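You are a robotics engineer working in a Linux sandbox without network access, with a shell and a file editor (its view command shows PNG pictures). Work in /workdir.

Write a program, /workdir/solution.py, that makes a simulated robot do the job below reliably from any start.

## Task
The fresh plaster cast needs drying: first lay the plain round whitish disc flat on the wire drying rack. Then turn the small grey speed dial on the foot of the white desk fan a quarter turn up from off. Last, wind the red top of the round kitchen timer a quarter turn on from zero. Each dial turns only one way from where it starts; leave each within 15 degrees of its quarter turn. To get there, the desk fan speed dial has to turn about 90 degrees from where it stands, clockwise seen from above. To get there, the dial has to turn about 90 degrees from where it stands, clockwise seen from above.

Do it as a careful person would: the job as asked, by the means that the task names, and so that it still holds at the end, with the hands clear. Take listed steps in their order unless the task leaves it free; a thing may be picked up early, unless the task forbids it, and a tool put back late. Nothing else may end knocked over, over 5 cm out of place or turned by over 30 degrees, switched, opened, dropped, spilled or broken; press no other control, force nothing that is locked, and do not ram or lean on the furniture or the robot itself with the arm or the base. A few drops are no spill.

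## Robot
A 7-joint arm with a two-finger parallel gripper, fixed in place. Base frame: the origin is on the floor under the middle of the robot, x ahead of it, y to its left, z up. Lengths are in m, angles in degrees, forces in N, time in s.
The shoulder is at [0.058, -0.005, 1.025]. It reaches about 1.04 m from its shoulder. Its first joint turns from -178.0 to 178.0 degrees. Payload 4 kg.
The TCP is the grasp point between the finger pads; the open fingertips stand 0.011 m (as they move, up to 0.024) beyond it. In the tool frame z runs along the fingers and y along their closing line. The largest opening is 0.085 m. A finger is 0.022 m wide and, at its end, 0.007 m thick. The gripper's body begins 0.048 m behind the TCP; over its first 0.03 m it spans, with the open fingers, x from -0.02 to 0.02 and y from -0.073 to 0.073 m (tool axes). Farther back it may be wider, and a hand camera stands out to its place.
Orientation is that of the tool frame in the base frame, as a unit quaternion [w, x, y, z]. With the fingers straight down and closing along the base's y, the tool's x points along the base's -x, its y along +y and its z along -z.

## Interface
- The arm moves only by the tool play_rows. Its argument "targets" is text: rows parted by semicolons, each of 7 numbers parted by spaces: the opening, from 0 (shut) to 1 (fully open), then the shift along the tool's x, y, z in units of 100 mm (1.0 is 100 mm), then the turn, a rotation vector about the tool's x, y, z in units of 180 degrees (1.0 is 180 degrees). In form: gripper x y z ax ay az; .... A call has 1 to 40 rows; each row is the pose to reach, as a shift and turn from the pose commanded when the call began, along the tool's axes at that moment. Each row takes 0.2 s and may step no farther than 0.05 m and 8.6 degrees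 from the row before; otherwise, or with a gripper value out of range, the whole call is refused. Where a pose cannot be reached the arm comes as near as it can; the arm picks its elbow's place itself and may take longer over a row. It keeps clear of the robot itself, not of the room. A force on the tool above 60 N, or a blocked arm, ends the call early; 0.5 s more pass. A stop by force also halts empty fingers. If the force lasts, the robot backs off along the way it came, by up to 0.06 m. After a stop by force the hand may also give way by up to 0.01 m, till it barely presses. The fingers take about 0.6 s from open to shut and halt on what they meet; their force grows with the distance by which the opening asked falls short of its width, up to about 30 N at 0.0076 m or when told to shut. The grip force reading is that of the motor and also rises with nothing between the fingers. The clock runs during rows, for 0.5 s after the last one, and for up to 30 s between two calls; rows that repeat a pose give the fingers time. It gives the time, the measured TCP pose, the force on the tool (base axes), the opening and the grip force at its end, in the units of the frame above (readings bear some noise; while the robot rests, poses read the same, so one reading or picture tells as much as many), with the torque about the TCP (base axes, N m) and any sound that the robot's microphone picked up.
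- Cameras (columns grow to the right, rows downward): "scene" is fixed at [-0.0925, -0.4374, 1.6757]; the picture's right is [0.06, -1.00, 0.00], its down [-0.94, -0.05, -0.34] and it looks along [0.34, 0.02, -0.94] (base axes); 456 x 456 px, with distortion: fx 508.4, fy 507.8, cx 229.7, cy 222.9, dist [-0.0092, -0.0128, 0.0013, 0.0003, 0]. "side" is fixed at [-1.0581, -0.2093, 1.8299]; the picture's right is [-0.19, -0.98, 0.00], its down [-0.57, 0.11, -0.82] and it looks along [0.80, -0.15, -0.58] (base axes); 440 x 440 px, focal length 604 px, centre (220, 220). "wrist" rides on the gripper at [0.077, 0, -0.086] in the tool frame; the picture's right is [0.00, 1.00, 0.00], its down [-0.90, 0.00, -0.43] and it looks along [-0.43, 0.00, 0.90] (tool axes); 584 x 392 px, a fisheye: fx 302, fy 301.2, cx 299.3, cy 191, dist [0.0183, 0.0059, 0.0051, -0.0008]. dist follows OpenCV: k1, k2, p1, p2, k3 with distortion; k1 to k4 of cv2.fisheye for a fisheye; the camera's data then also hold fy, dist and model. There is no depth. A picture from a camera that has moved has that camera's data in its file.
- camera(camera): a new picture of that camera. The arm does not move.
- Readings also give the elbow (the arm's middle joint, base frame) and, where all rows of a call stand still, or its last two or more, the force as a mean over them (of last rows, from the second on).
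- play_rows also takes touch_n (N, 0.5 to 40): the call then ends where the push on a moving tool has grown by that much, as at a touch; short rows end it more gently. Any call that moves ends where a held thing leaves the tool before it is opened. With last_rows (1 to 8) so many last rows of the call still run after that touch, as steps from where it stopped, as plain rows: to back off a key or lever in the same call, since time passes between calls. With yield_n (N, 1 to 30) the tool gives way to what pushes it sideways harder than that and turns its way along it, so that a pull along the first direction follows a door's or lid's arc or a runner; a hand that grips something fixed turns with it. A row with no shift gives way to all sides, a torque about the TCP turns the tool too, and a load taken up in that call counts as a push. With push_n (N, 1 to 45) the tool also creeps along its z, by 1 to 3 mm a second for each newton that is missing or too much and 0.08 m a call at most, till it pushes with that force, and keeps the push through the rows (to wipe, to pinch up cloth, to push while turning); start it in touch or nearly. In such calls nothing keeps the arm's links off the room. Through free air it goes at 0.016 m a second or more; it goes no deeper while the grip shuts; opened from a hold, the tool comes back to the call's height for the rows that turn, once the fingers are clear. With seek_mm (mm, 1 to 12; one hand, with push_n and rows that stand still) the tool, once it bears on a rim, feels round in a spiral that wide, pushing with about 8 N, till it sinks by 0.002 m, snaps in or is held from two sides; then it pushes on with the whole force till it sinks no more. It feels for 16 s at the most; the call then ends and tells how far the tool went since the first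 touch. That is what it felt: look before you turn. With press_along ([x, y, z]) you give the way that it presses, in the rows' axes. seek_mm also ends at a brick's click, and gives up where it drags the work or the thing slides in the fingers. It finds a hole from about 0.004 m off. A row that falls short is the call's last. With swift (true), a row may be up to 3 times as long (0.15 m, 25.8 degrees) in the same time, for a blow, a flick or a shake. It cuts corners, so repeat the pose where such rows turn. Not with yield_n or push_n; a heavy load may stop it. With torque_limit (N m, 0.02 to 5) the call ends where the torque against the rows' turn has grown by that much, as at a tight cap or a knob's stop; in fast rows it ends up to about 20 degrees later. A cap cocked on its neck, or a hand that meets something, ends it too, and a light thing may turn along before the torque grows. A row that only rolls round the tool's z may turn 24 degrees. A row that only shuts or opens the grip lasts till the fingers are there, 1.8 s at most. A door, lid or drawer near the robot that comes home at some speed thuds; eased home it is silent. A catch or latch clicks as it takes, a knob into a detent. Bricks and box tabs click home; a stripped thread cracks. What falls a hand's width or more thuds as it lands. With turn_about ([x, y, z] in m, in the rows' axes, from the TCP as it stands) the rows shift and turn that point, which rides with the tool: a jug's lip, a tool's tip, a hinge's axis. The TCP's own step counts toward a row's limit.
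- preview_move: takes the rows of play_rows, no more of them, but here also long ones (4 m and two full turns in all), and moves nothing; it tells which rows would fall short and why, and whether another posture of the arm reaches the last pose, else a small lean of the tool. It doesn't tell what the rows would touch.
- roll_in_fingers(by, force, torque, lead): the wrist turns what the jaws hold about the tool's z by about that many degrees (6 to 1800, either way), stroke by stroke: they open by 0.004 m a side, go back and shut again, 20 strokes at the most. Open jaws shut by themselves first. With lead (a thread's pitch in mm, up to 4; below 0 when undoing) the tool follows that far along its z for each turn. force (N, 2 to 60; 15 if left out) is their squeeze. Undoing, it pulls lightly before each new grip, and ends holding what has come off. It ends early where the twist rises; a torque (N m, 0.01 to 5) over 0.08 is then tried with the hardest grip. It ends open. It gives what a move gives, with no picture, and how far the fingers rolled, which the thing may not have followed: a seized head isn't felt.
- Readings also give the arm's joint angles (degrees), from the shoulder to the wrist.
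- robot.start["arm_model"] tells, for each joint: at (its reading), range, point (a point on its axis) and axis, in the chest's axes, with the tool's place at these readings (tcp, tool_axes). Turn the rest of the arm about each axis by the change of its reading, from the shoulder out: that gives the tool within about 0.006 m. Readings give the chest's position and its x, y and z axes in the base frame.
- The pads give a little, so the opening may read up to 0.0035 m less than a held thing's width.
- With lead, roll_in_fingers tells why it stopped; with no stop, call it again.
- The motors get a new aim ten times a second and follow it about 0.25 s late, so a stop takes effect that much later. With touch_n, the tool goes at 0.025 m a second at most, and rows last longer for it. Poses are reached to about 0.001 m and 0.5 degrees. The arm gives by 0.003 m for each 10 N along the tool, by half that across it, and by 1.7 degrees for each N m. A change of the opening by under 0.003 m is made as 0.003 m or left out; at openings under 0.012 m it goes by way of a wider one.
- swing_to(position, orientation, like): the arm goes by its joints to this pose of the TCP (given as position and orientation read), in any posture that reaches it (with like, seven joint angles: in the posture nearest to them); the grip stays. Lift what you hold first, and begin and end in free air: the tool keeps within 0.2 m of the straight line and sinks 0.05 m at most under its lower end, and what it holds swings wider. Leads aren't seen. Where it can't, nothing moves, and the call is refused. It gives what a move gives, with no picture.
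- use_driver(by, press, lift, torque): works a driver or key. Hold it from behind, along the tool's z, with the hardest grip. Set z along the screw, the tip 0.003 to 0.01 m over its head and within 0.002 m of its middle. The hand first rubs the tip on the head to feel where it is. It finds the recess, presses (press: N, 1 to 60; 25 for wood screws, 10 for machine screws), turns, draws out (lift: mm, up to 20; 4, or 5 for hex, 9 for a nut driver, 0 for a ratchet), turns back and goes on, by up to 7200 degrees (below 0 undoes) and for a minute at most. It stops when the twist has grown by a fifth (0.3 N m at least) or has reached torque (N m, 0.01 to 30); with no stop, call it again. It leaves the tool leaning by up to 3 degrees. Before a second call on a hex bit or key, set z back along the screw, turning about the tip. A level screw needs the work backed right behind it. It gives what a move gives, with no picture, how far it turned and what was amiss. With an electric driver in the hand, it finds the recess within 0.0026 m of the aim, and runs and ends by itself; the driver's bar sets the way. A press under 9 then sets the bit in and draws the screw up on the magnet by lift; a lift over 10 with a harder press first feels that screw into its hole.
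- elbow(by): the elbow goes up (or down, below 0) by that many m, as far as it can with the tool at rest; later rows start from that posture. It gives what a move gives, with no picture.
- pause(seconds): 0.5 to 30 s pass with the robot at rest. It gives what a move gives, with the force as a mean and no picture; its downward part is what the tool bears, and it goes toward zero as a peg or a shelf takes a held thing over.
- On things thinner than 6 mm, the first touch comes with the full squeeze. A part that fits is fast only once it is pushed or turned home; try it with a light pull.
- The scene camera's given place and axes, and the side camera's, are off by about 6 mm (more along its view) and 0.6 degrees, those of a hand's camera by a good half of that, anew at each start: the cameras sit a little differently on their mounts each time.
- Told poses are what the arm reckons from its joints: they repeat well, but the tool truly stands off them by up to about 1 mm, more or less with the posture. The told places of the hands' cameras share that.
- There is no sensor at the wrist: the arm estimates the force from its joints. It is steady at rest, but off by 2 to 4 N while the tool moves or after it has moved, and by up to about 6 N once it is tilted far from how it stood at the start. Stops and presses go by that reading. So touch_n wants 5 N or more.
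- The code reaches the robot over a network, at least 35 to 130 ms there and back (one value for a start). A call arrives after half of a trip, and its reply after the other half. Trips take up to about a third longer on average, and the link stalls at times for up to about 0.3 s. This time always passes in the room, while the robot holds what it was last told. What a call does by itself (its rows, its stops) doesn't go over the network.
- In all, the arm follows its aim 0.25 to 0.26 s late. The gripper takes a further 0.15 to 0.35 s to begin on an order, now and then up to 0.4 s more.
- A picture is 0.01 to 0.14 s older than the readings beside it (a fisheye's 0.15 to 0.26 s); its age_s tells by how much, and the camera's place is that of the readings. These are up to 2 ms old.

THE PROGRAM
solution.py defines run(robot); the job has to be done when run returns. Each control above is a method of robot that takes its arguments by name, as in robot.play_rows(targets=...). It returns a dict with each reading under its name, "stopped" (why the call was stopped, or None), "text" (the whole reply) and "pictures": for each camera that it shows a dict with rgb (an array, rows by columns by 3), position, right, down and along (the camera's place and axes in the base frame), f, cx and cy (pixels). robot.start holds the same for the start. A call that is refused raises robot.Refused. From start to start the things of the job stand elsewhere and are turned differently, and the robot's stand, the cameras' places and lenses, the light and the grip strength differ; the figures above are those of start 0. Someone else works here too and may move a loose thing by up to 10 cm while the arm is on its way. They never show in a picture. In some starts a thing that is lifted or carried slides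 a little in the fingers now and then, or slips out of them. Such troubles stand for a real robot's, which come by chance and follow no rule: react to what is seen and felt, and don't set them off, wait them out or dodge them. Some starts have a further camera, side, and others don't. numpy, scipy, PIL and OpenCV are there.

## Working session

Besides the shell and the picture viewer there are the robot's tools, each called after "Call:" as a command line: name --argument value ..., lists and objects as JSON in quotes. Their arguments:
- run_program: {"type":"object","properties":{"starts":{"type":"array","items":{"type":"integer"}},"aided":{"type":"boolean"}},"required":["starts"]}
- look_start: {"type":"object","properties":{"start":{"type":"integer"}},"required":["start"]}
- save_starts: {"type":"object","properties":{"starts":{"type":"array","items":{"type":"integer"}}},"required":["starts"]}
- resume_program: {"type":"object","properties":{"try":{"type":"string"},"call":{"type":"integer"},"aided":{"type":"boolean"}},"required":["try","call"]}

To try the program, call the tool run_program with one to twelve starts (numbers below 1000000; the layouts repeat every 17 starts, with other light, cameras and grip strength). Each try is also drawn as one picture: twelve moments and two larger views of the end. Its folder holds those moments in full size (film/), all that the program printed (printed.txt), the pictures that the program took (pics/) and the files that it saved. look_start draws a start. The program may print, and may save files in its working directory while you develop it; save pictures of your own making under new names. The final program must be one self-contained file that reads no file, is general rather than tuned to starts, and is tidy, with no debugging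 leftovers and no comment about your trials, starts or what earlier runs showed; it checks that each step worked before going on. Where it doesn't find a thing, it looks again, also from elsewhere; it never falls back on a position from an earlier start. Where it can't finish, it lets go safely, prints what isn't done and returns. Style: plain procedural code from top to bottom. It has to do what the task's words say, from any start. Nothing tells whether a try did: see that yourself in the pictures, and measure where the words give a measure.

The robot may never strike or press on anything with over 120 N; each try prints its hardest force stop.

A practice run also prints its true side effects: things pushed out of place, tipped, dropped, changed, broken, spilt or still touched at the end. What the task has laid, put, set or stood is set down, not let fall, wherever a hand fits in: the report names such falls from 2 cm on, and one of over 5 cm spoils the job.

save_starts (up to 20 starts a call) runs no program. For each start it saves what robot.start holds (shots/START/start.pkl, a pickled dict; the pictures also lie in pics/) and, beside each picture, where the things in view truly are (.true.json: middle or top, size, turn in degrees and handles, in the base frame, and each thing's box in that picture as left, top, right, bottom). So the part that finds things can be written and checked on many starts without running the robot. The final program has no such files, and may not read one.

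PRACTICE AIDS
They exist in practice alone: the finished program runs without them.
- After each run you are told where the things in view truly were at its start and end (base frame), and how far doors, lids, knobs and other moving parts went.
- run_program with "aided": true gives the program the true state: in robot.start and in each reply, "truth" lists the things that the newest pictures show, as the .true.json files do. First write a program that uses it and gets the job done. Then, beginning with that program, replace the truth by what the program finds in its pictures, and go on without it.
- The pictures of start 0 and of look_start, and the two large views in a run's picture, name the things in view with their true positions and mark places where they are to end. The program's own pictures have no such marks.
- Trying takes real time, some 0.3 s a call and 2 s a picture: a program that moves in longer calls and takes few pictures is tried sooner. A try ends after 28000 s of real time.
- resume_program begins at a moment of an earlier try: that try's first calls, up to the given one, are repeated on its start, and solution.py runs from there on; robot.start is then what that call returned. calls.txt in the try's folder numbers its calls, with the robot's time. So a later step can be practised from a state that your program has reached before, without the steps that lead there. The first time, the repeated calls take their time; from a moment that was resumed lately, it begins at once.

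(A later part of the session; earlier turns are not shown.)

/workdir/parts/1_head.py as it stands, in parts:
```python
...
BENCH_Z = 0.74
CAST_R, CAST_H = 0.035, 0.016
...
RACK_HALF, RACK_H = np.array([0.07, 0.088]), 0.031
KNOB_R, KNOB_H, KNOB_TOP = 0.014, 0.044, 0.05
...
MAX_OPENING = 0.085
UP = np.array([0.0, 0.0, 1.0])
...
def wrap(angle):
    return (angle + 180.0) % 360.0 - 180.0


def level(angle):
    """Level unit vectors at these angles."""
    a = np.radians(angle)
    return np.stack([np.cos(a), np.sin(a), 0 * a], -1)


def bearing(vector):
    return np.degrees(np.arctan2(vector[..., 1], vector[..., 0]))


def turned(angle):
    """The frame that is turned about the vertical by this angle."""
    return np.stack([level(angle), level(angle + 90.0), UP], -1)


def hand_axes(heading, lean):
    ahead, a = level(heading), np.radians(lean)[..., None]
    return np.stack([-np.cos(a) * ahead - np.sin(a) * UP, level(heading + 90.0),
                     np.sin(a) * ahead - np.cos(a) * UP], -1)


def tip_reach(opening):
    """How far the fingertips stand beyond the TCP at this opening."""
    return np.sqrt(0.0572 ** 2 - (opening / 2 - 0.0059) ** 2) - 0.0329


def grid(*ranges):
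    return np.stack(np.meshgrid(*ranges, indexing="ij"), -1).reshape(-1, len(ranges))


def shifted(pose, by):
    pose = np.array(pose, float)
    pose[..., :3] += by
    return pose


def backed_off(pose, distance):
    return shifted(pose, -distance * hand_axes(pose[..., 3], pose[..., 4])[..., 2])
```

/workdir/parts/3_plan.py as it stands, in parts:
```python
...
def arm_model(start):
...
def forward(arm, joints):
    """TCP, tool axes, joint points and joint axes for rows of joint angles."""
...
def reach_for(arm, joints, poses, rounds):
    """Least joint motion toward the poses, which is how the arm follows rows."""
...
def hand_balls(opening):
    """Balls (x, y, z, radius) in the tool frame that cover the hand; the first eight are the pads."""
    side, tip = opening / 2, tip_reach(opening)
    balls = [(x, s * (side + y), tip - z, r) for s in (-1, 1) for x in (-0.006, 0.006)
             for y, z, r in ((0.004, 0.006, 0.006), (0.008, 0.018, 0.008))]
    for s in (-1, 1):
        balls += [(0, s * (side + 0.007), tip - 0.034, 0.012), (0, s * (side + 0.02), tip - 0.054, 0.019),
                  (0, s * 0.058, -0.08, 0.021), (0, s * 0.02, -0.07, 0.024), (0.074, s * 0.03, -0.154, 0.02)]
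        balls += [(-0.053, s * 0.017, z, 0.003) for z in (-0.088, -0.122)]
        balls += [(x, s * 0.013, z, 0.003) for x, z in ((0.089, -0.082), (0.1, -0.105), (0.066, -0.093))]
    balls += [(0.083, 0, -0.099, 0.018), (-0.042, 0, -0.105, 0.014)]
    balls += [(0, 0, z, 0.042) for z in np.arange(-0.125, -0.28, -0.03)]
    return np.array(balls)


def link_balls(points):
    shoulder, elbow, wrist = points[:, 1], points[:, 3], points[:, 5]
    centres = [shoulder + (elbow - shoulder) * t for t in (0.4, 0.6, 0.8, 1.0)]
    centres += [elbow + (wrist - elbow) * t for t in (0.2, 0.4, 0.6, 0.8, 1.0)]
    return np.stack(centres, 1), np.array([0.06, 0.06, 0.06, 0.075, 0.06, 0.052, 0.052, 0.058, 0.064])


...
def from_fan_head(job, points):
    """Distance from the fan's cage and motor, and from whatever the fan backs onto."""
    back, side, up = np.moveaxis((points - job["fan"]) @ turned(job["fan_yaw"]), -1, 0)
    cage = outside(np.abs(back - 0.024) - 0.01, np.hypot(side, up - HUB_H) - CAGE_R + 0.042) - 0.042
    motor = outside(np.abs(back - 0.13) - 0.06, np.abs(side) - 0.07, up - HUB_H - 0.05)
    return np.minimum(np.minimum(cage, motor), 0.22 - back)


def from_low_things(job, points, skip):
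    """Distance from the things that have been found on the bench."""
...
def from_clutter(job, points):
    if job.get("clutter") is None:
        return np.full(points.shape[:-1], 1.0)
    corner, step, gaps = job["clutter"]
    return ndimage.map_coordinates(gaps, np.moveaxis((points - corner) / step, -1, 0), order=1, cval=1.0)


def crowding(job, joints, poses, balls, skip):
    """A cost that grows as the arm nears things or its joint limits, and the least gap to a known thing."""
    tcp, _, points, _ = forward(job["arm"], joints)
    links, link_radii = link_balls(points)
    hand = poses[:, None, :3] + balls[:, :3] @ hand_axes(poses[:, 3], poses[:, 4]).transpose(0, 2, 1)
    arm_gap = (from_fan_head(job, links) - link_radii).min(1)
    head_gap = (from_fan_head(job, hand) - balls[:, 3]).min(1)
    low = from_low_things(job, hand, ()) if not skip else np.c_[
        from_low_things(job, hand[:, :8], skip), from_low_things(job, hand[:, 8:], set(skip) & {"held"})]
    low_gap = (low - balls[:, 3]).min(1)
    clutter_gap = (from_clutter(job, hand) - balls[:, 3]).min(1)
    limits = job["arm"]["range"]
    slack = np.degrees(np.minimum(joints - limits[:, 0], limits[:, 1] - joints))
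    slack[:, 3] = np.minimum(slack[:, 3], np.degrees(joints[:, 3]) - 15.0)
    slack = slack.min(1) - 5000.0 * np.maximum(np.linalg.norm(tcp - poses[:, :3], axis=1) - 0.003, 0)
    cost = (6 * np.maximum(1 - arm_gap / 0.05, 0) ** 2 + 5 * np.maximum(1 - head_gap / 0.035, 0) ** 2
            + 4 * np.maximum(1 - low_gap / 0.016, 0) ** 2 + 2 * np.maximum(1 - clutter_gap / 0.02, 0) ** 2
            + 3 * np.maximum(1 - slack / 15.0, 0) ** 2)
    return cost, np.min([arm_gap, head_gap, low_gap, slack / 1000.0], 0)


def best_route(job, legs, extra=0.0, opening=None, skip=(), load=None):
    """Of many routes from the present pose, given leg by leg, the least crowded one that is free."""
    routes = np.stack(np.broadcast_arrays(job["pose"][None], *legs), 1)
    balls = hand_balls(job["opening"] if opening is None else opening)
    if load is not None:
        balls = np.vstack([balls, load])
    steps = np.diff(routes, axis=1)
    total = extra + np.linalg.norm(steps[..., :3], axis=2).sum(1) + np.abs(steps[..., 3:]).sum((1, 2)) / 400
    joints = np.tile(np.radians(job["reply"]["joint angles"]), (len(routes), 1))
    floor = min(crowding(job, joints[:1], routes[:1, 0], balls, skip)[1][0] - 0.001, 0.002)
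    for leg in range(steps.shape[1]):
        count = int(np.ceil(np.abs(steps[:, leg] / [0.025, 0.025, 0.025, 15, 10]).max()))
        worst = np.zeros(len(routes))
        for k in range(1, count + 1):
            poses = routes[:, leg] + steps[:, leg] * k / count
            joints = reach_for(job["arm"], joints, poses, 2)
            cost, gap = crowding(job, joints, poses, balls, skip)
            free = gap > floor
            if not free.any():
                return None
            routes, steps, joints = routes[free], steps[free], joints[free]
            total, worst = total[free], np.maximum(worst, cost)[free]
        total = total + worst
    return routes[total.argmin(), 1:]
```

```bash
cd /workdir/parts; python3 - <<'E'
s=open('3_plan.py').read()
s=s.replace('''    """Balls (x, y, z, radius) in the tool frame that cover the hand; the first eight are the pads."""
    side, tip = opening / 2, tip_reach(opening)
    balls = [(x, s * (side + y), tip - z, r) for s in (-1, 1) for x in (-0.006, 0.006)
             for y, z, r in ((0.004, 0.006, 0.006), (0.008, 0.018, 0.008))]
    for s in (-1, 1):
        balls += [(0, s * (side + 0.007), tip - 0.034, 0.012), (0, s * (side + 0.02), tip - 0.054, 0.019),
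                  (0, s * 0.058, -0.08, 0.021), (0, s * 0.02, -0.07, 0.024), (0.074, s * 0.03, -0.154, 0.02)]
''','''    """Balls (x, y, z, radius) in the tool frame that cover the pads, and those for the rest of the hand."""
    side, tip = opening / 2, tip_reach(opening)
    pads = [(x, s * (side + y), tip - z, r) for s in (-1, 1) for x in (-0.006, 0.006)
            for y, z, r in ((0.004, 0.006, 0.006), (0.008, 0.018, 0.008), (0.008, 0.032, 0.008))]
    balls = []
    for s in (-1, 1):
        balls += [(0, s * (side + 0.02), tip - 0.054, 0.019), (0, s * 0.058, -0.08, 0.021),
                  (0, s * 0.02, -0.07, 0.024), (0.074, s * 0.03, -0.154, 0.02)]
''').replace("    return np.array(balls)\n","    return np.array(pads), np.array(balls)\n")
a=s.index("def crowding"); b=s.index("    limits = job")
s=s[:a]+'''def crowding(job, joints, poses, pads, body, touch):
    """A cost that grows as the arm nears things or its joint limits, and the least gap to a known thing."""
    tcp, _, points, _ = forward(job["arm"], joints)
    links, link_radii = link_balls(points)
    balls = np.vstack([pads, body])
    hand = poses[:, None, :3] + balls[:, :3] @ hand_axes(poses[:, 3], poses[:, 4]).transpose(0, 2, 1)
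    low = np.c_[from_low_things(job, hand[:, :len(pads)], touch), from_low_things(job, hand[:, len(pads):], ())]
    arm_gap = (from_fan_head(job, links) - link_radii).min(1)
    head_gap = (from_fan_head(job, hand) - balls[:, 3]).min(1)
    low_gap = (low - balls[:, 3]).min(1)
    clutter_gap = (from_clutter(job, hand) - balls[:, 3]).min(1)
'''+s[b:]
s=s.replace('''def best_route(job, legs, extra=0.0, opening=None, skip=(), load=None):
    """Of many routes from the present pose, given leg by leg, the least crowded one that is free."""
    routes = np.stack(np.broadcast_arrays(job["pose"][None], *legs), 1)
    balls = hand_balls(job["opening"] if opening is None else opening)
    if load is not None:
        balls = np.vstack([balls, load])
''','''def best_route(job, legs, extra=0.0, opening=None, touch=(), load=None):
    """Of many routes from the present pose, given leg by leg, the least crowded one that is free.

    The pads, and the load between them, may come up to the things named in touch.
    """
    routes = np.stack(np.broadcast_arrays(job["pose"][None], *legs), 1)
    pads, body = hand_balls(opening or job["reply"]["gripper_width"])
    if load is not None:
        pads = np.vstack([pads, load])
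''').replace("balls, skip)","pads, body, touch)")
s+='''

def route_to(job, legs, extra=0.0, **options):
    """The best route that ends with one of these series of legs: straight there, over the top, or by the middle."""
    here, first = job["pose"], np.atleast_2d(legs[0])
    starts, ends = [np.tile(here, (len(first), 1))], [first]
    raised, above = here.copy(), first.copy()
    raised[2] = above[:, 2] = max(here[2], BENCH_Z + 0.2)
    starts.append(np.tile(raised, (len(first), 1)))
    ends.append(above)
    middle = np.r_[fan_point(job, -0.18, -0.03, 0.22), here[3], 0.0]
    starts.append(np.tile(middle, (len(first), 1)))
    ends.append(np.c_[starts[-1][:, :3], first[:, 3:]])
    legs = [np.concatenate(starts), np.concatenate(ends)] + [np.tile(leg, (3, 1)) for leg in legs]
    return best_route(job, legs, np.tile(extra + np.zeros(len(first)), 3), **options)


def fan_point(job, back, side, up):
    """A point given from the bench under the fan's dial, along the fan's own axes."""
    return job["fan"] + turned(job["fan_yaw"]) @ [back, side, up]


def same_headings(job, heading):
    """The heading and its whole turns that lie near the hand's present one."""
    near = job["pose"][3] + wrap(heading - job["pose"][3])
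    return near + np.array([0.0, -360.0, 360.0])
'''
open('3_plan.py','w').write(s)
E
cat > 4_move.py <<'E'


# ---------------------------------------------------------------- moving

def tool_pose(reply):
    w, x, y, z = reply["orientation"]
    return np.array(reply["position"], float), Rotation.from_quat([x, y, z, w]).as_matrix()


def take_reading(job, reply, aim=None):
    """Keep the reply, and the pose that the arm now holds: the aim if it got there, else the reading."""
    job["reply"] = reply
    position, axes = tool_pose(reply)
    arrived = aim is not None and not reply["stopped"] and np.linalg.norm(position - aim[:3]) < 0.008
    if arrived:
        job["pose"], job["axes"] = aim, hand_axes(aim[3], aim[4])
    else:
        near = job["pose"][3] if aim is None else aim[3]
        heading = near + wrap(bearing(axes[:, 1]) - 90.0 - near)
        lean = np.degrees(np.arctan2(axes[:, 2] @ level(heading), -axes[2, 2]))
        job["pose"], job["axes"] = np.r_[position, heading, lean], axes
    return arrived


def play(job, poses, **options):
    """One call through these poses; True if the last was reached."""
    shifts = (poses[:, :3] - job["pose"][:3]) @ job["axes"] * 10
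    turns = Rotation.from_matrix(job["axes"].T @ hand_axes(poses[:, 3], poses[:, 4])).as_rotvec() / np.pi
    rows = np.c_[np.full(len(poses), job["opening"] / MAX_OPENING), shifts, turns]
    targets = ";".join(" ".join(f"{value:.5f}" for value in row) for row in rows)
    return take_reading(job, job["robot"].play_rows(targets=targets, **options), poses[-1])


def move(job, goal, step=0.035, **options):
    """Go straight to the pose; True if it was reached."""
    change = goal - job["pose"]
    count = int(np.ceil(max(np.linalg.norm(change[:3]) / step, np.hypot(*change[3:]) / 7.0)))
    poses = job["pose"] + change * np.arange(1, count + 1)[:, None] / max(count, 1)
    return all(play(job, poses[k:k + 22], **options) for k in range(0, count, 22))


def follow(job, route, **options):
    return all(move(job, pose, **options) for pose in route)


def set_opening(job, opening):
    job["opening"] = opening
    play(job, job["pose"][None])
    return job["reply"]["gripper_width"]


def go_to(job, position, heading, lean):
    """Take the free hand to a pose, or to one with about that heading; False if there is no free way."""
    headings = (same_headings(job, heading)[:, None] + [0, -15, 15, -30, 30, -50, 50]).ravel()
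    poses = np.c_[np.tile(position, (len(headings), 1)), headings, np.full(len(headings), lean)]
    route = route_to(job, [poses], np.abs(wrap(headings - heading)) / 30)
    return route is not None and follow(job, route)


def draw_in(job):
    """Bring the hand up and in toward the robot's own column."""
    base = job["arm"]["points"][0]
    position = base + 0.28 * level(bearing(job["pose"][:3] - base))
    position[2] = job["arm"]["points"][1, 2] + 0.145
    move(job, np.r_[position, job["pose"][3:]])


def swing_round(job, direction, heading):
    """From the drawn-in place, swing to that direction, elbow up, with the camera facing the heading."""
    heading = direction + 180.0 + np.clip(wrap(heading - direction - 180.0), -160.0, 160.0)
    position = job["arm"]["points"][0] + 0.3 * level(direction)
    position[2] = job["arm"]["points"][1, 2] + 0.125
    pose = np.r_[position, heading, 0.0]
    seed = np.radians([[wrap(direction), 0, 0, 90, 0, 90, wrap(heading - direction - 180.0)]])
    like = np.degrees(reach_for(job["arm"], seed, pose[None], 10)[0])
    x, y, z, w = Rotation.from_matrix(hand_axes(heading, 0.0)).as_quat()
    reply = job["robot"].swing_to(position=position.tolist(), orientation=[w, x, y, z], like=like.tolist())
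    take_reading(job, reply, pose)
E
cat > 5_aided.py <<'E'

import pickle
def truth(job):
    T=job['T']
    for t in job['last'].get('truth',[]): T[t['name']+('_top' if 'top' in t else '')]=t
    return T
def look(job, camera='wrist', name=''):
    r=job['robot'].camera(camera=camera); job['last']=r
    job['log'].append(dict(name=name,cam=camera,pic=r['pictures'][camera],reply={k:v for k,v in job['reply'].items() if k not in('truth','pictures')},truth=r.get('truth'),known=dict(truth(job))))
    T=truth(job)
    job['cast']=np.array(T['fresh round cast']['centre'])-[0,0,.008] if not job.get('held') else None
    job['timer']=np.array(T['dial']['centre'])-[0,0,.048]
    job['rack']=np.array(T['drying rack_top']['top'])-[0,0,.031]; job['rack_yaw']=T['drying rack_top']['yaw']
    print(name,job['reply']['time_s'],job['pose'].round(3),job['reply']['joint angles'],job['reply']['gripper_width'],job['reply']['ft_force'],job['reply']['stopped'],'| cast',T['fresh round cast']['centre'],T['fresh round cast']['tilt'],'rack',T['drying rack_top']['top'],'knob',T['desk fan speed dial']['now'],'timer',T['dial']['centre'],T['dial']['now'],T.get('kitchen timer',{}).get('yaw'))

def grip_poses(centre, headings, leans, along, across=0.0):
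    axes = hand_axes(headings, leans)
    return np.c_[centre - axes[..., 2] * along - axes[..., 0] * np.reshape(across, (-1, 1)), headings, leans]

def cast_grips(foot, headings, leans):
    across = 0.008 * np.sin(np.radians(leans))
    poses = grip_poses(foot, headings, leans, tip_reach(2 * CAST_R), across)
    return shifted(poses, UP * (0.0025 + np.abs(np.sin(np.radians(leans))) * (0.011 - np.abs(across)))[:, None])

def run(robot):
    job={'robot':robot,'arm':arm_model(robot.start),'opening':MAX_OPENING,'pose':np.zeros(5),'T':{},'last':robot.start,'log':[]}
    take_reading(job,robot.start)
    try: work(job)
    finally: pickle.dump(dict(log=job['log'],start=robot.start),open('log.pkl','wb'))

def work(job):
    T=truth(job)
    job['fan']=np.array(T['desk fan speed dial']['centre'])-[0,0,.041]; job['fan_yaw']=yaw=T['drying rack_top']['yaw']
    draw_in(job)
    swing_round(job,bearing(fan_point(job,-0.22,0,0)-job['arm']['points'][0]),yaw)
    look(job,'scene','ready'); look(job,'wrist','ready')
    for k,(b,s,u,h) in enumerate([(-0.17,0.03,0.31,0),(-0.27,-0.04,0.28,-35),(-0.16,-0.16,0.27,10)]):
        print(go_to(job,fan_point(job,b,s,u),yaw+h,0.0)); look(job,name='survey%d'%k)
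    for attempt in range(4):
        h,l=grid(job['pose'][3]+np.arange(-330,331,10.),np.array([-30.,-20,-10,0,10,20,30])).T
        g=cast_grips(job['cast'],h,l); was=job['cast']
        route=route_to(job,[backed_off(g,0.09),g],np.abs(l)/40,touch=('cast',))
        print(route); follow(job,route[:-1]); look(job,name='hover')
        if np.linalg.norm(was-job['cast'])>0.005: continue
        g=route[-1]
        move(job,backed_off(g,0.035)); look(job,name='mid')
        if np.linalg.norm(was-job['cast'])>0.005: continue
        move(job,g,0.01); look(job,name='around')
        set_opening(job,0.0); job['held']=True; look(job,name='shut')
        offset=hand_axes(g[3],g[4]).T@(was-g[:3])
        goal=job['rack']+RACK_H*UP+0.02*level(yaw+90)
        move(job,shifted(g,0.044*UP),0.015); look(job,name='lifted')
        h=g[3]+np.arange(-330,331,10.); l=np.full(len(h),g[4])
        place=np.c_[goal-hand_axes(h,l)@offset,h,l]
        ring=(was+0.008*UP+0.027*level(np.arange(0,360,30.))-g[:3])@hand_axes(g[3],g[4])
        route=best_route(job,[shifted(place,0.013*UP)],touch=('rack',),load=np.c_[ring,np.full(12,0.008)])
        print(route)
        follow(job,route,step=0.025); look(job,name='carried')
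        if job['reply']['gripper_width']>0.06:
            move(job,shifted(job['pose'],-0.02*UP),0.001,touch_n=5); print(job['reply']['stopped'])
        set_opening(job,MAX_OPENING); job['held']=False
        move(job,backed_off(job['pose'],0.09)); look(job,name='laid')
        if job['cast'][2]>0.765: break
        go_to(job,fan_point(job,-0.17,0.03,0.31),yaw,0.0); look(job,name='again')
    print(go_to(job,fan_point(job,-0.08,-0.01,0.115),yaw+8,20.0)); look(job,name='knobview')
    set_opening(job,0.05)
    h=(same_headings(job,yaw)[:,None]+np.arange(10,45,2.)).ravel(); h,l=grid(h,np.array([45.,47,49])).T
    knob=job['fan']+KNOB_H*UP
    g=grip_poses(knob,h,l,0.015); e=grip_poses(knob,h-30,l,0.015)
    route=route_to(job,[backed_off(g,0.06),g,grip_poses(knob,h-15,l,0.015),e],touch=('fan',)); print(route)
    follow(job,route[:3]); look(job,name='predial'); g=route[3]
    move(job,g,0.012); look(job,name='atdial')
    arc=grip_poses(knob,g[3]-np.linspace(0,30,9),np.full(9,g[4]),0.015)
    for i in range(3):
        set_opening(job,0.0); play(job,arc[1:]); set_opening(job,0.05); look(job,name='stroke')
        play(job,arc[-3::-2])
    move(job,backed_off(g,0.06)); set_opening(job,MAX_OPENING)
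    print(go_to(job,fan_point(job,-0.08,-0.01,0.115),yaw+8,20.0)); look(job,name='knobview2')
    print(go_to(job,fan_point(job,-0.2,-0.06,0.25),yaw-40,0.0)); look(job,name='survey3')
    for attempt in range(3):
        h,l=grid(job['pose'][3]+np.arange(-330,331,10.),np.array([-30.,-24,-18,-12,-6,0,10,20])).T
        was=job['timer']; c=was+0.046*UP
        arcs=[grip_poses(c,h-d,l,0.012) for d in (0,30,60,90)]
        route=route_to(job,[backed_off(arcs[0],0.08)]+arcs,np.abs(l)/30,touch=('timer',)); print(route)
        follow(job,route[:3]); look(job,name='thover'); g=route[3]
        if np.linalg.norm(was-job['timer'])>0.005: continue
        move(job,backed_off(g,0.035)); look(job,name='tmid')
        if np.linalg.norm(was-job['timer'])<0.005: break
    move(job,g,0.012); look(job,name='taround')
    set_opening(job,0.0); look(job,name='tshut')
    arc=shifted(grip_poses(c,g[3]-np.linspace(0,92,19),np.full(19,g[4]),0.012),-0.004*UP)
    play(job,arc[:1]); look(job,name='tpress')
    play(job,arc[1:10]); look(job,name='thalf'); play(job,arc[10:]); look(job,name='tdone')
    play(job,shifted(arc[-1:],0.004*UP)); set_opening(job,MAX_OPENING); look(job,name='topen')
    move(job,backed_off(job['pose'],0.08)); look(job,name='tafter')
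E
cd ..; cat parts/1_head.py parts/3_plan.py parts/4_move.py parts/5_aided.py > solution.py; python3 -c "import solution"
```

```text
(no output)
```

Call:
run_program --starts '[13,1]' --aided true

```text
start 13: the program ran to its end; ended at 100 s after 86 calls; force stops 0; side effects: none; picture: runs/009_start13/film.png
truly, at the start (base frame, m): fresh round cast middle [0.337, -0.67, 0.748], turned 68.0 degrees; drying rack top [0.145, -0.435, 0.771], turned 0.0 degrees; desk fan speed dial middle [0.293, -0.485, 0.781], turned to 0.0 degrees (shut 0.0, open 120.0); dial middle [0.224, -0.705, 0.788], turned to 0.0 degrees (shut 0.0, open 355.0); desk fan vanes middle [0.308, -0.485, 1.006], turned to -0.0 degrees (shut 0.0, open 360.0); desk fan head middle [0.38, -0.485, 1.006], turned to 0.0 degrees (shut 0.0, open 25.0); desk fan middle [0.355, -0.485, 0.876], turned 0.0 degrees; desk fan plug middle [0.526, -0.6, 0.9], turned -90.0 degrees; drying rack middle [0.145, -0.434, 0.756], turned 0.0 degrees; desk fan cord middle [0.498, -0.572, 0.777]
truly, at the end (base frame, m): fresh round cast middle [0.146, -0.415, 0.779], turned 148.0 degrees; drying rack top [0.145, -0.435, 0.771], turned 0.0 degrees; desk fan speed dial middle [0.293, -0.485, 0.781], turned to 90.4 degrees (shut 0.0, open 120.0); dial middle [0.225, -0.706, 0.788], turned to 88.4 degrees (shut 0.0, open 355.0); kitchen timer middle [0.225, -0.706, 0.757], turned 89.0 degrees; vibrator plate middle [0.3, -0.835, 0.827], slid to -0.0 (shut 0.0, open 0.003); square mould middle [0.105, -0.66, 0.755], turned 8.0 degrees; vibrating table middle [0.3, -0.835, 0.776], turned 0.0 degrees; round mould middle [0.095, -0.77, 0.755], turned 0.0 degrees; desk fan vanes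 middle [0.308, -0.485, 1.006], turned to 20528.7 degrees (shut 0.0, open 360.0); desk fan middle [0.355, -0.485, 0.876], turned 0.0 degrees; desk fan head middle [0.38, -0.485, 1.006], turned to 0.2 degrees (shut 0.0, open 25.0); vibrating table cord middle [0.475, -0.81, 0.776]; drying rack middle [0.145, -0.434, 0.756], turned 0.0 degrees; kitchen scale tare button middle [-0.025, -0.806, 0.759], slid to -0.0 (shut 0.0, open 0.002); powder spoon middle [-0.015, -0.525, 0.749], turned 4.0 degrees
truly, parts that move: desk fan speed dial turns from 0 (shut) to 120 (open) degrees: 0 at the start, 0 to 90.4 on the way, 90.4 at the end; dial turns from 0 (shut) to 355 (open) degrees: 0 at the start, 0 to 88.7 on the way, 88.4 at the end; desk fan vanes turns from 0 (shut) to 360 (open) degrees: -0 at the start, -0 to 20528.7 on the way, 20528.7 at the end; desk fan head turns from 0 (shut) to 25 (open) degrees: 0 at the start, 0 to 0.2 on the way, 0.2 at the end; vibrator plate slides from 0 (shut) to 3 (open) mm: -0 at the start, -0 to -0 on the way, -0 at the end; kitchen scale tare button slides from 0 (shut) to 2 (open) mm: -0 at the start, -0 to -0 on the way, -0 at the end
 8.77496014e-01  1.60000000e+02
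  -6.00000000e+00]
 [ 2.22821304e-01 -7.04570990e-01  7.97934263e-01  1.60000000e+02
  -6.00000000e+00]
 [ 2.23193725e-01 -7.04039119e-01  7.97934263e-01  1.30000000e+02
  -6.00000000e+00]
 [ 2.23782186e-01 -7.03764715e-01  7.97934263e-01  1.00000000e+02
  -6.00000000e+00]
 [ 2.24429010e-01 -7.03821304e-01  7.97934263e-01  7.00000000e+01
  -6.00000000e+00]]
thover 86.7 [  0.215  -0.702   0.877 160.     -6.   ] [-81.6, 67.8, -10.5, 22.9, 4.9, 86.7, 57.4] 0.0848 [-0.7, -0.1, 0.8] None | cast [0.146, -0.415, 0.779] 0 rack [0.145, -0.435, 0.771] knob 90.4 timer [0.224, -0.705, 0.788] 0.0 92.0
tmid 87.7 [  0.219  -0.703   0.833 160.     -6.   ] [-81.6, 69.3, -10.3, 27.6, 4.9, 80.4, 57.2] 0.0848 [-0.6, -1.1, -0.5] None | cast [0.146, -0.415, 0.779] 0 rack [0.145, -0.435, 0.771] knob 90.4 timer [0.224, -0.705, 0.788] 0.0 92.0
taround 89.2 [  0.223  -0.705   0.798 160.     -6.   ] [-81.5, 71.2, -10.1, 29.8, 4.9, 76.3, 57.1] 0.0848 [-1.3, 1.7, 0.7] None | cast [0.146, -0.415, 0.779] 0 rack [0.145, -0.435, 0.771] knob 90.4 timer [0.224, -0.705, 0.788] 0.0 92.0
tshut 91.0 [  0.223  -0.705   0.798 160.     -6.   ] [-81.6, 71.0, -10.2, 30.1, 4.8, 76.0, 57.2] 0.0614 [-1.6, 0.1, 1.6] None | cast [0.146, -0.415, 0.779] 0 rack [0.145, -0.435, 0.771] knob 90.4 timer [0.224, -0.705, 0.788] 0.4 93.0
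tpress 91.8 [  0.223  -0.705   0.794 160.     -6.   ] [-81.6, 71.0, -10.2, 30.1, 4.8, 76.0, 57.2] 0.0614 [-2.7, 2.2, 7.5] None | cast [0.146, -0.415, 0.779] 0 rack [0.145, -0.435, 0.771] knob 90.4 timer [0.224, -0.705, 0.788] 0.4 93.0
thalf 94.3 [  0.223  -0.704   0.794 114.     -6.   ] [-77.7, 67.1, -0.7, 38.2, -0.6, 68.6, 11.4] 0.0614 [0.0, 0.7, 6.8] None | cast [0.146, -0.415, 0.779] 0 rack [0.145, -0.435, 0.771] knob 90.4 timer [0.226, -0.706, 0.788] 43.0 89.0
tdone 96.8 [ 0.224 -0.704  0.794 68.    -6.   ] [-72.6, 68.1, 10.1, 35.8, -5.9, 71.2, -34.5] 0.0614 [0.5, -2.2, 7.3] None | cast [0.146, -0.415, 0.779] 0 rack [0.145, -0.435, 0.771] knob 90.4 timer [0.226, -0.706, 0.788] 88.7 89.0
topen 98.8 [ 0.224 -0.704  0.798 68.    -6.   ] [-72.8, 68.5, 10.1, 35.1, -5.9, 72.1, -34.4] 0.0848 [-0.4, -1.3, 1.0] None | cast [0.146, -0.415, 0.779] 0 rack [0.145, -0.435, 0.771] knob 90.4 timer [0.225, -0.706, 0.788] 88.6 89.0
tafter 100.1 [ 0.228 -0.696  0.877 68.    -6.   ] [-72.4, 63.5, 10.5, 31.6, -5.7, 80.5, -34.7] 0.0848 [-0.2, -1.0, -0.4] None | cast [0.146, -0.415, 0.779] 0 rack [0.145, -0.435, 0.771] knob 90.4 timer [0.225, -0.706, 0.788] 88.4 89.0

start 1: the program ran to its end; ended at 93 s after 81 calls; force stops 0; side effects: none; picture: runs/009_start1/film.png
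truly, at the start (base frame, m): fresh round cast middle [0.631, -0.397, 0.748], turned 4.0 degrees; drying rack top [0.375, -0.311, 0.771], turned 45.0 degrees; desk fan speed dial middle [0.515, -0.242, 0.781], turned to 0.0 degrees (shut 0.0, open 120.0); dial middle [0.436, -0.526, 0.788], turned to 0.0 degrees (shut 0.0, open 355.0); desk fan head middle [0.576, -0.181, 1.006], turned to 0.0 degrees (shut 0.0, open 25.0); desk fan vanes middle [0.526, -0.231, 1.006], turned to -0.0 degrees (shut 0.0, open 360.0)
truly, at the end (base frame, m): fresh round cast middle [0.36, -0.297, 0.779], turned 4.0 degrees; drying rack top [0.375, -0.311, 0.771], turned 45.0 degrees; desk fan speed dial middle [0.515, -0.242, 0.781], turned to 90.2 degrees (shut 0.0, open 120.0); dial middle [0.436, -0.526, 0.788], turned to 89.7 degrees (shut 0.0, open 355.0); kitchen timer middle [0.436, -0.526, 0.757], turned 42.0 degrees; square mould middle [0.506, -0.499, 0.755], turned 53.0 degrees; powder spoon middle [0.325, -0.488, 0.749], turned 49.0 degrees; kitchen scale middle [0.417, -0.672, 0.749], turned 45.0 degrees; round mould middle [0.576, -0.583, 0.755], turned 45.0 degrees; mixing stick middle [0.249, -0.611, 0.811], turned 45.0 degrees; kitchen scale tare button middle [0.517, -0.694, 0.759], slid to -0.0 (shut 0.0, open 0.002); mixing stick middle [0.232, -0.595, 0.811], turned 45.0 degrees; mixing stick middle [0.216, -0.579, 0.811], turned 45.0 degrees; alginate jar lid middle [0.216, -0.428, 0.842], turned 45.0 degrees; stick pot middle [0.223, -0.605, 0.782], turned 45.0 degrees; drying rack middle [0.374, -0.311, 0.756], turned 45.0 degrees
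truly, parts that move: desk fan speed dial turns from 0 (shut) to 120 (open) degrees: 0 at the start, 0 to 90.2 on the way, 90.2 at the end; dial turns from 0 (shut) to 355 (open) degrees: 0 at the start, 0 to 90 on the way, 89.7 at the end; desk fan head turns from 0 (shut) to 25 (open) degrees: 0 at the start, 0 to 0.2 on the way, 0.2 at the end; desk fan vanes turns from 0 (shut) to 360 (open) degrees: -0 at the start, -0 to 20174.6 on the way, 20174.6 at the end; vibrator plate slides from 0 (shut) to 3 (open) mm: -0 at the start, -0 to -0 on the way, -0 at the end; kitchen scale tare button slides from 0 (shut) to 2 (open) mm: -0 at the start, -0 to -0 on the way, -0 at the end; vibrator speed dial turns from -80 (shut) to 80 (open) degrees: -80 at the start, -80 to -80 on the way, -80 at the end

 [  0.436       -0.526        0.878       45.           0.        ]
 [  0.436       -0.526        0.878       45.           0.        ]
 [  0.436       -0.526        0.798       45.           0.        ]
 [  0.436       -0.526        0.798       15.           0.        ]
 [  0.436       -0.526        0.798      -15.           0.        ]
 [  0.436       -0.526        0.798      -45.           0.        ]]
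thover 80.2 [ 0.436 -0.526  0.878 45.     0.   ] [-51.0, 54.8, 9.7, 50.2, -8.2, 75.9, -76.1] 0.0848 [-0.4, -0.1, -0.4] None | cast [0.36, -0.297, 0.779] 0 rack [0.375, -0.311, 0.771] knob 90.2 timer [0.436, -0.526, 0.788] 0.0 45.0
tmid 81.2 [ 0.436 -0.526  0.833 45.     0.   ] [-50.7, 57.1, 9.7, 53.8, -8.8, 69.9, -75.8] 0.0848 [-0.8, -1.3, -0.7] None | cast [0.36, -0.297, 0.779] 0 rack [0.375, -0.311, 0.771] knob 90.2 timer [0.436, -0.526, 0.788] 0.0 45.0
taround 82.4 [ 0.436 -0.526  0.798 45.     0.   ] [-50.6, 59.3, 9.7, 55.8, -9.2, 65.7, -75.5] 0.0848 [-0.5, -0.2, -0.1] None | cast [0.36, -0.297, 0.779] 0 rack [0.375, -0.311, 0.771] knob 90.2 timer [0.436, -0.526, 0.788] 0.0 45.0
tshut 84.2 [ 0.436 -0.526  0.798 45.     0.   ] [-50.6, 59.2, 9.7, 56.0, -9.2, 65.6, -75.5] 0.062 [-1.2, 0.8, 1.9] None | cast [0.36, -0.297, 0.779] 0 rack [0.375, -0.311, 0.771] knob 90.2 timer [0.435, -0.525, 0.788] 0.0 45.0
tpress 85.0 [ 0.436 -0.526  0.794 45.     0.   ] [-50.6, 59.3, 9.7, 55.8, -9.2, 65.7, -75.4] 0.062 [-2.0, 2.5, 6.6] None | cast [0.36, -0.297, 0.779] 0 rack [0.375, -0.311, 0.771] knob 90.2 timer [0.436, -0.526, 0.788] 0.0 45.0
thalf 87.4 [ 0.436 -0.526  0.794 -1.     0.   ] [-47.2, 59.8, 18.6, 56.0, -17.7, 66.6, -116.8] 0.062 [-1.7, 1.0, 6.8] None | cast [0.36, -0.297, 0.779] 0 rack [0.375, -0.311, 0.771] knob 90.2 timer [0.436, -0.526, 0.788] 44.7 43.0
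tdone 89.8 [  0.436  -0.526   0.794 -47.      0.   ] [-43.2, 60.8, 28.9, 56.7, -27.2, 67.9, -157.8] 0.062 [-1.3, 0.1, 6.9] None | cast [0.36, -0.297, 0.779] 0 rack [0.375, -0.311, 0.771] knob 90.2 timer [0.436, -0.526, 0.788] 90.0 43.0
topen 91.8 [  0.436  -0.526   0.798 -47.      0.   ] [-43.0, 60.7, 28.9, 57.0, -27.2, 67.9, -157.9] 0.0848 [-0.3, 0.0, 0.0] None | cast [0.36, -0.297, 0.779] 0 rack [0.375, -0.311, 0.771] knob 90.2 timer [0.436, -0.526, 0.788] 89.9 42.0
tafter 93.0 [  0.436  -0.526   0.878 -47.      0.   ] [-43.2, 56.0, 30.5, 51.7, -25.6, 77.5, -159.6] 0.0848 [-0.6, 0.3, -0.8] None | cast [0.36, -0.297, 0.779] 0 rack [0.375, -0.311, 0.771] knob 90.2 timer [0.436, -0.526, 0.788] 89.7 42.0
```

```bash
cd /workdir; ls; ls runs; cat parts/1_head.py
```

```text
base.py
clear.py
data.py
exp.py
fing.py
grid.py
kin.py
mont.py
parts
pics
plan_t.py
rect.py
runs
shots
solution.py
start0
summ.py
view
002_start0
003_start0
004_start0
009_start1
009_start13
"""Lay the plaster cast on the drying rack, turn the fan's dial, wind the timer.

Lengths are in m and angles in degrees. A pose is [x, y, z, heading, lean]:
heading is the way the hand camera faces, lean tips the fingers toward it, and
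the fingers always close along a level line.
"""
import cv2
import numpy as np
from scipy import ndimage
from scipy.optimize import least_squares
from scipy.spatial.transform import Rotation

# Sizes of the things. Outlines are (radius, height over the foot) pairs.
BENCH_Z = 0.74
CAST_R, CAST_H = 0.035, 0.016
CAST_OUTLINE = [(0.034, 0.0), (0.035, 0.001), (0.035, 0.014), (0.0335, 0.016)]
RACK_HALF, RACK_H = np.array([0.07, 0.088]), 0.031
KNOB_R, KNOB_H, KNOB_TOP = 0.014, 0.044, 0.05
KNOB_OUTLINE = [(0.011, 0.038), (0.0135, 0.04), (0.014, 0.044), (0.0135, 0.048), (0.011, 0.05)]
FOOT_R, FOOT_H, FOOT_BEHIND = 0.105, 0.027, 0.062
HUB_H, CAGE_R = 0.266, 0.131
TIMER_R, TIMER_H, TIMER_SEAM = 0.031, 0.062, 0.036
TIMER_OUTLINE = [(0.0305, 0.048), (0.0305, 0.055), (0.02, 0.062)]

MAX_OPENING = 0.085
UP = np.array([0.0, 0.0, 1.0])


class GiveUp(Exception):
    """A step can't be finished."""


# ---------------------------------------------------------------- geometry

def wrap(angle):
    return (angle + 180.0) % 360.0 - 180.0


def level(angle):
    """Level unit vectors at these angles."""
    a = np.radians(angle)
    return np.stack([np.cos(a), np.sin(a), 0 * a], -1)


def bearing(vector):
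    return np.degrees(np.arctan2(vector[..., 1], vector[..., 0]))


def turned(angle):
    """The frame that is turned about the vertical by this angle."""
    return np.stack([level(angle), level(angle + 90.0), UP], -1)


def hand_axes(heading, lean):
    ahead, a = level(heading), np.radians(lean)[..., None]
    return np.stack([-np.cos(a) * ahead - np.sin(a) * UP, level(heading + 90.0),
                     np.sin(a) * ahead - np.cos(a) * UP], -1)


def tip_reach(opening):
    """How far the fingertips stand beyond the TCP at this opening."""
    return np.sqrt(0.0572 ** 2 - (opening / 2 - 0.0059) ** 2) - 0.0329


def grid(*ranges):
    return np.stack(np.meshgrid(*ranges, indexing="ij"), -1).reshape(-1, len(ranges))


def shifted(pose, by):
    pose = np.array(pose, float)
    pose[..., :3] += by
    return pose


def backed_off(pose, distance):
    return shifted(pose, -distance * hand_axes(pose[..., 3], pose[..., 4])[..., 2])
```

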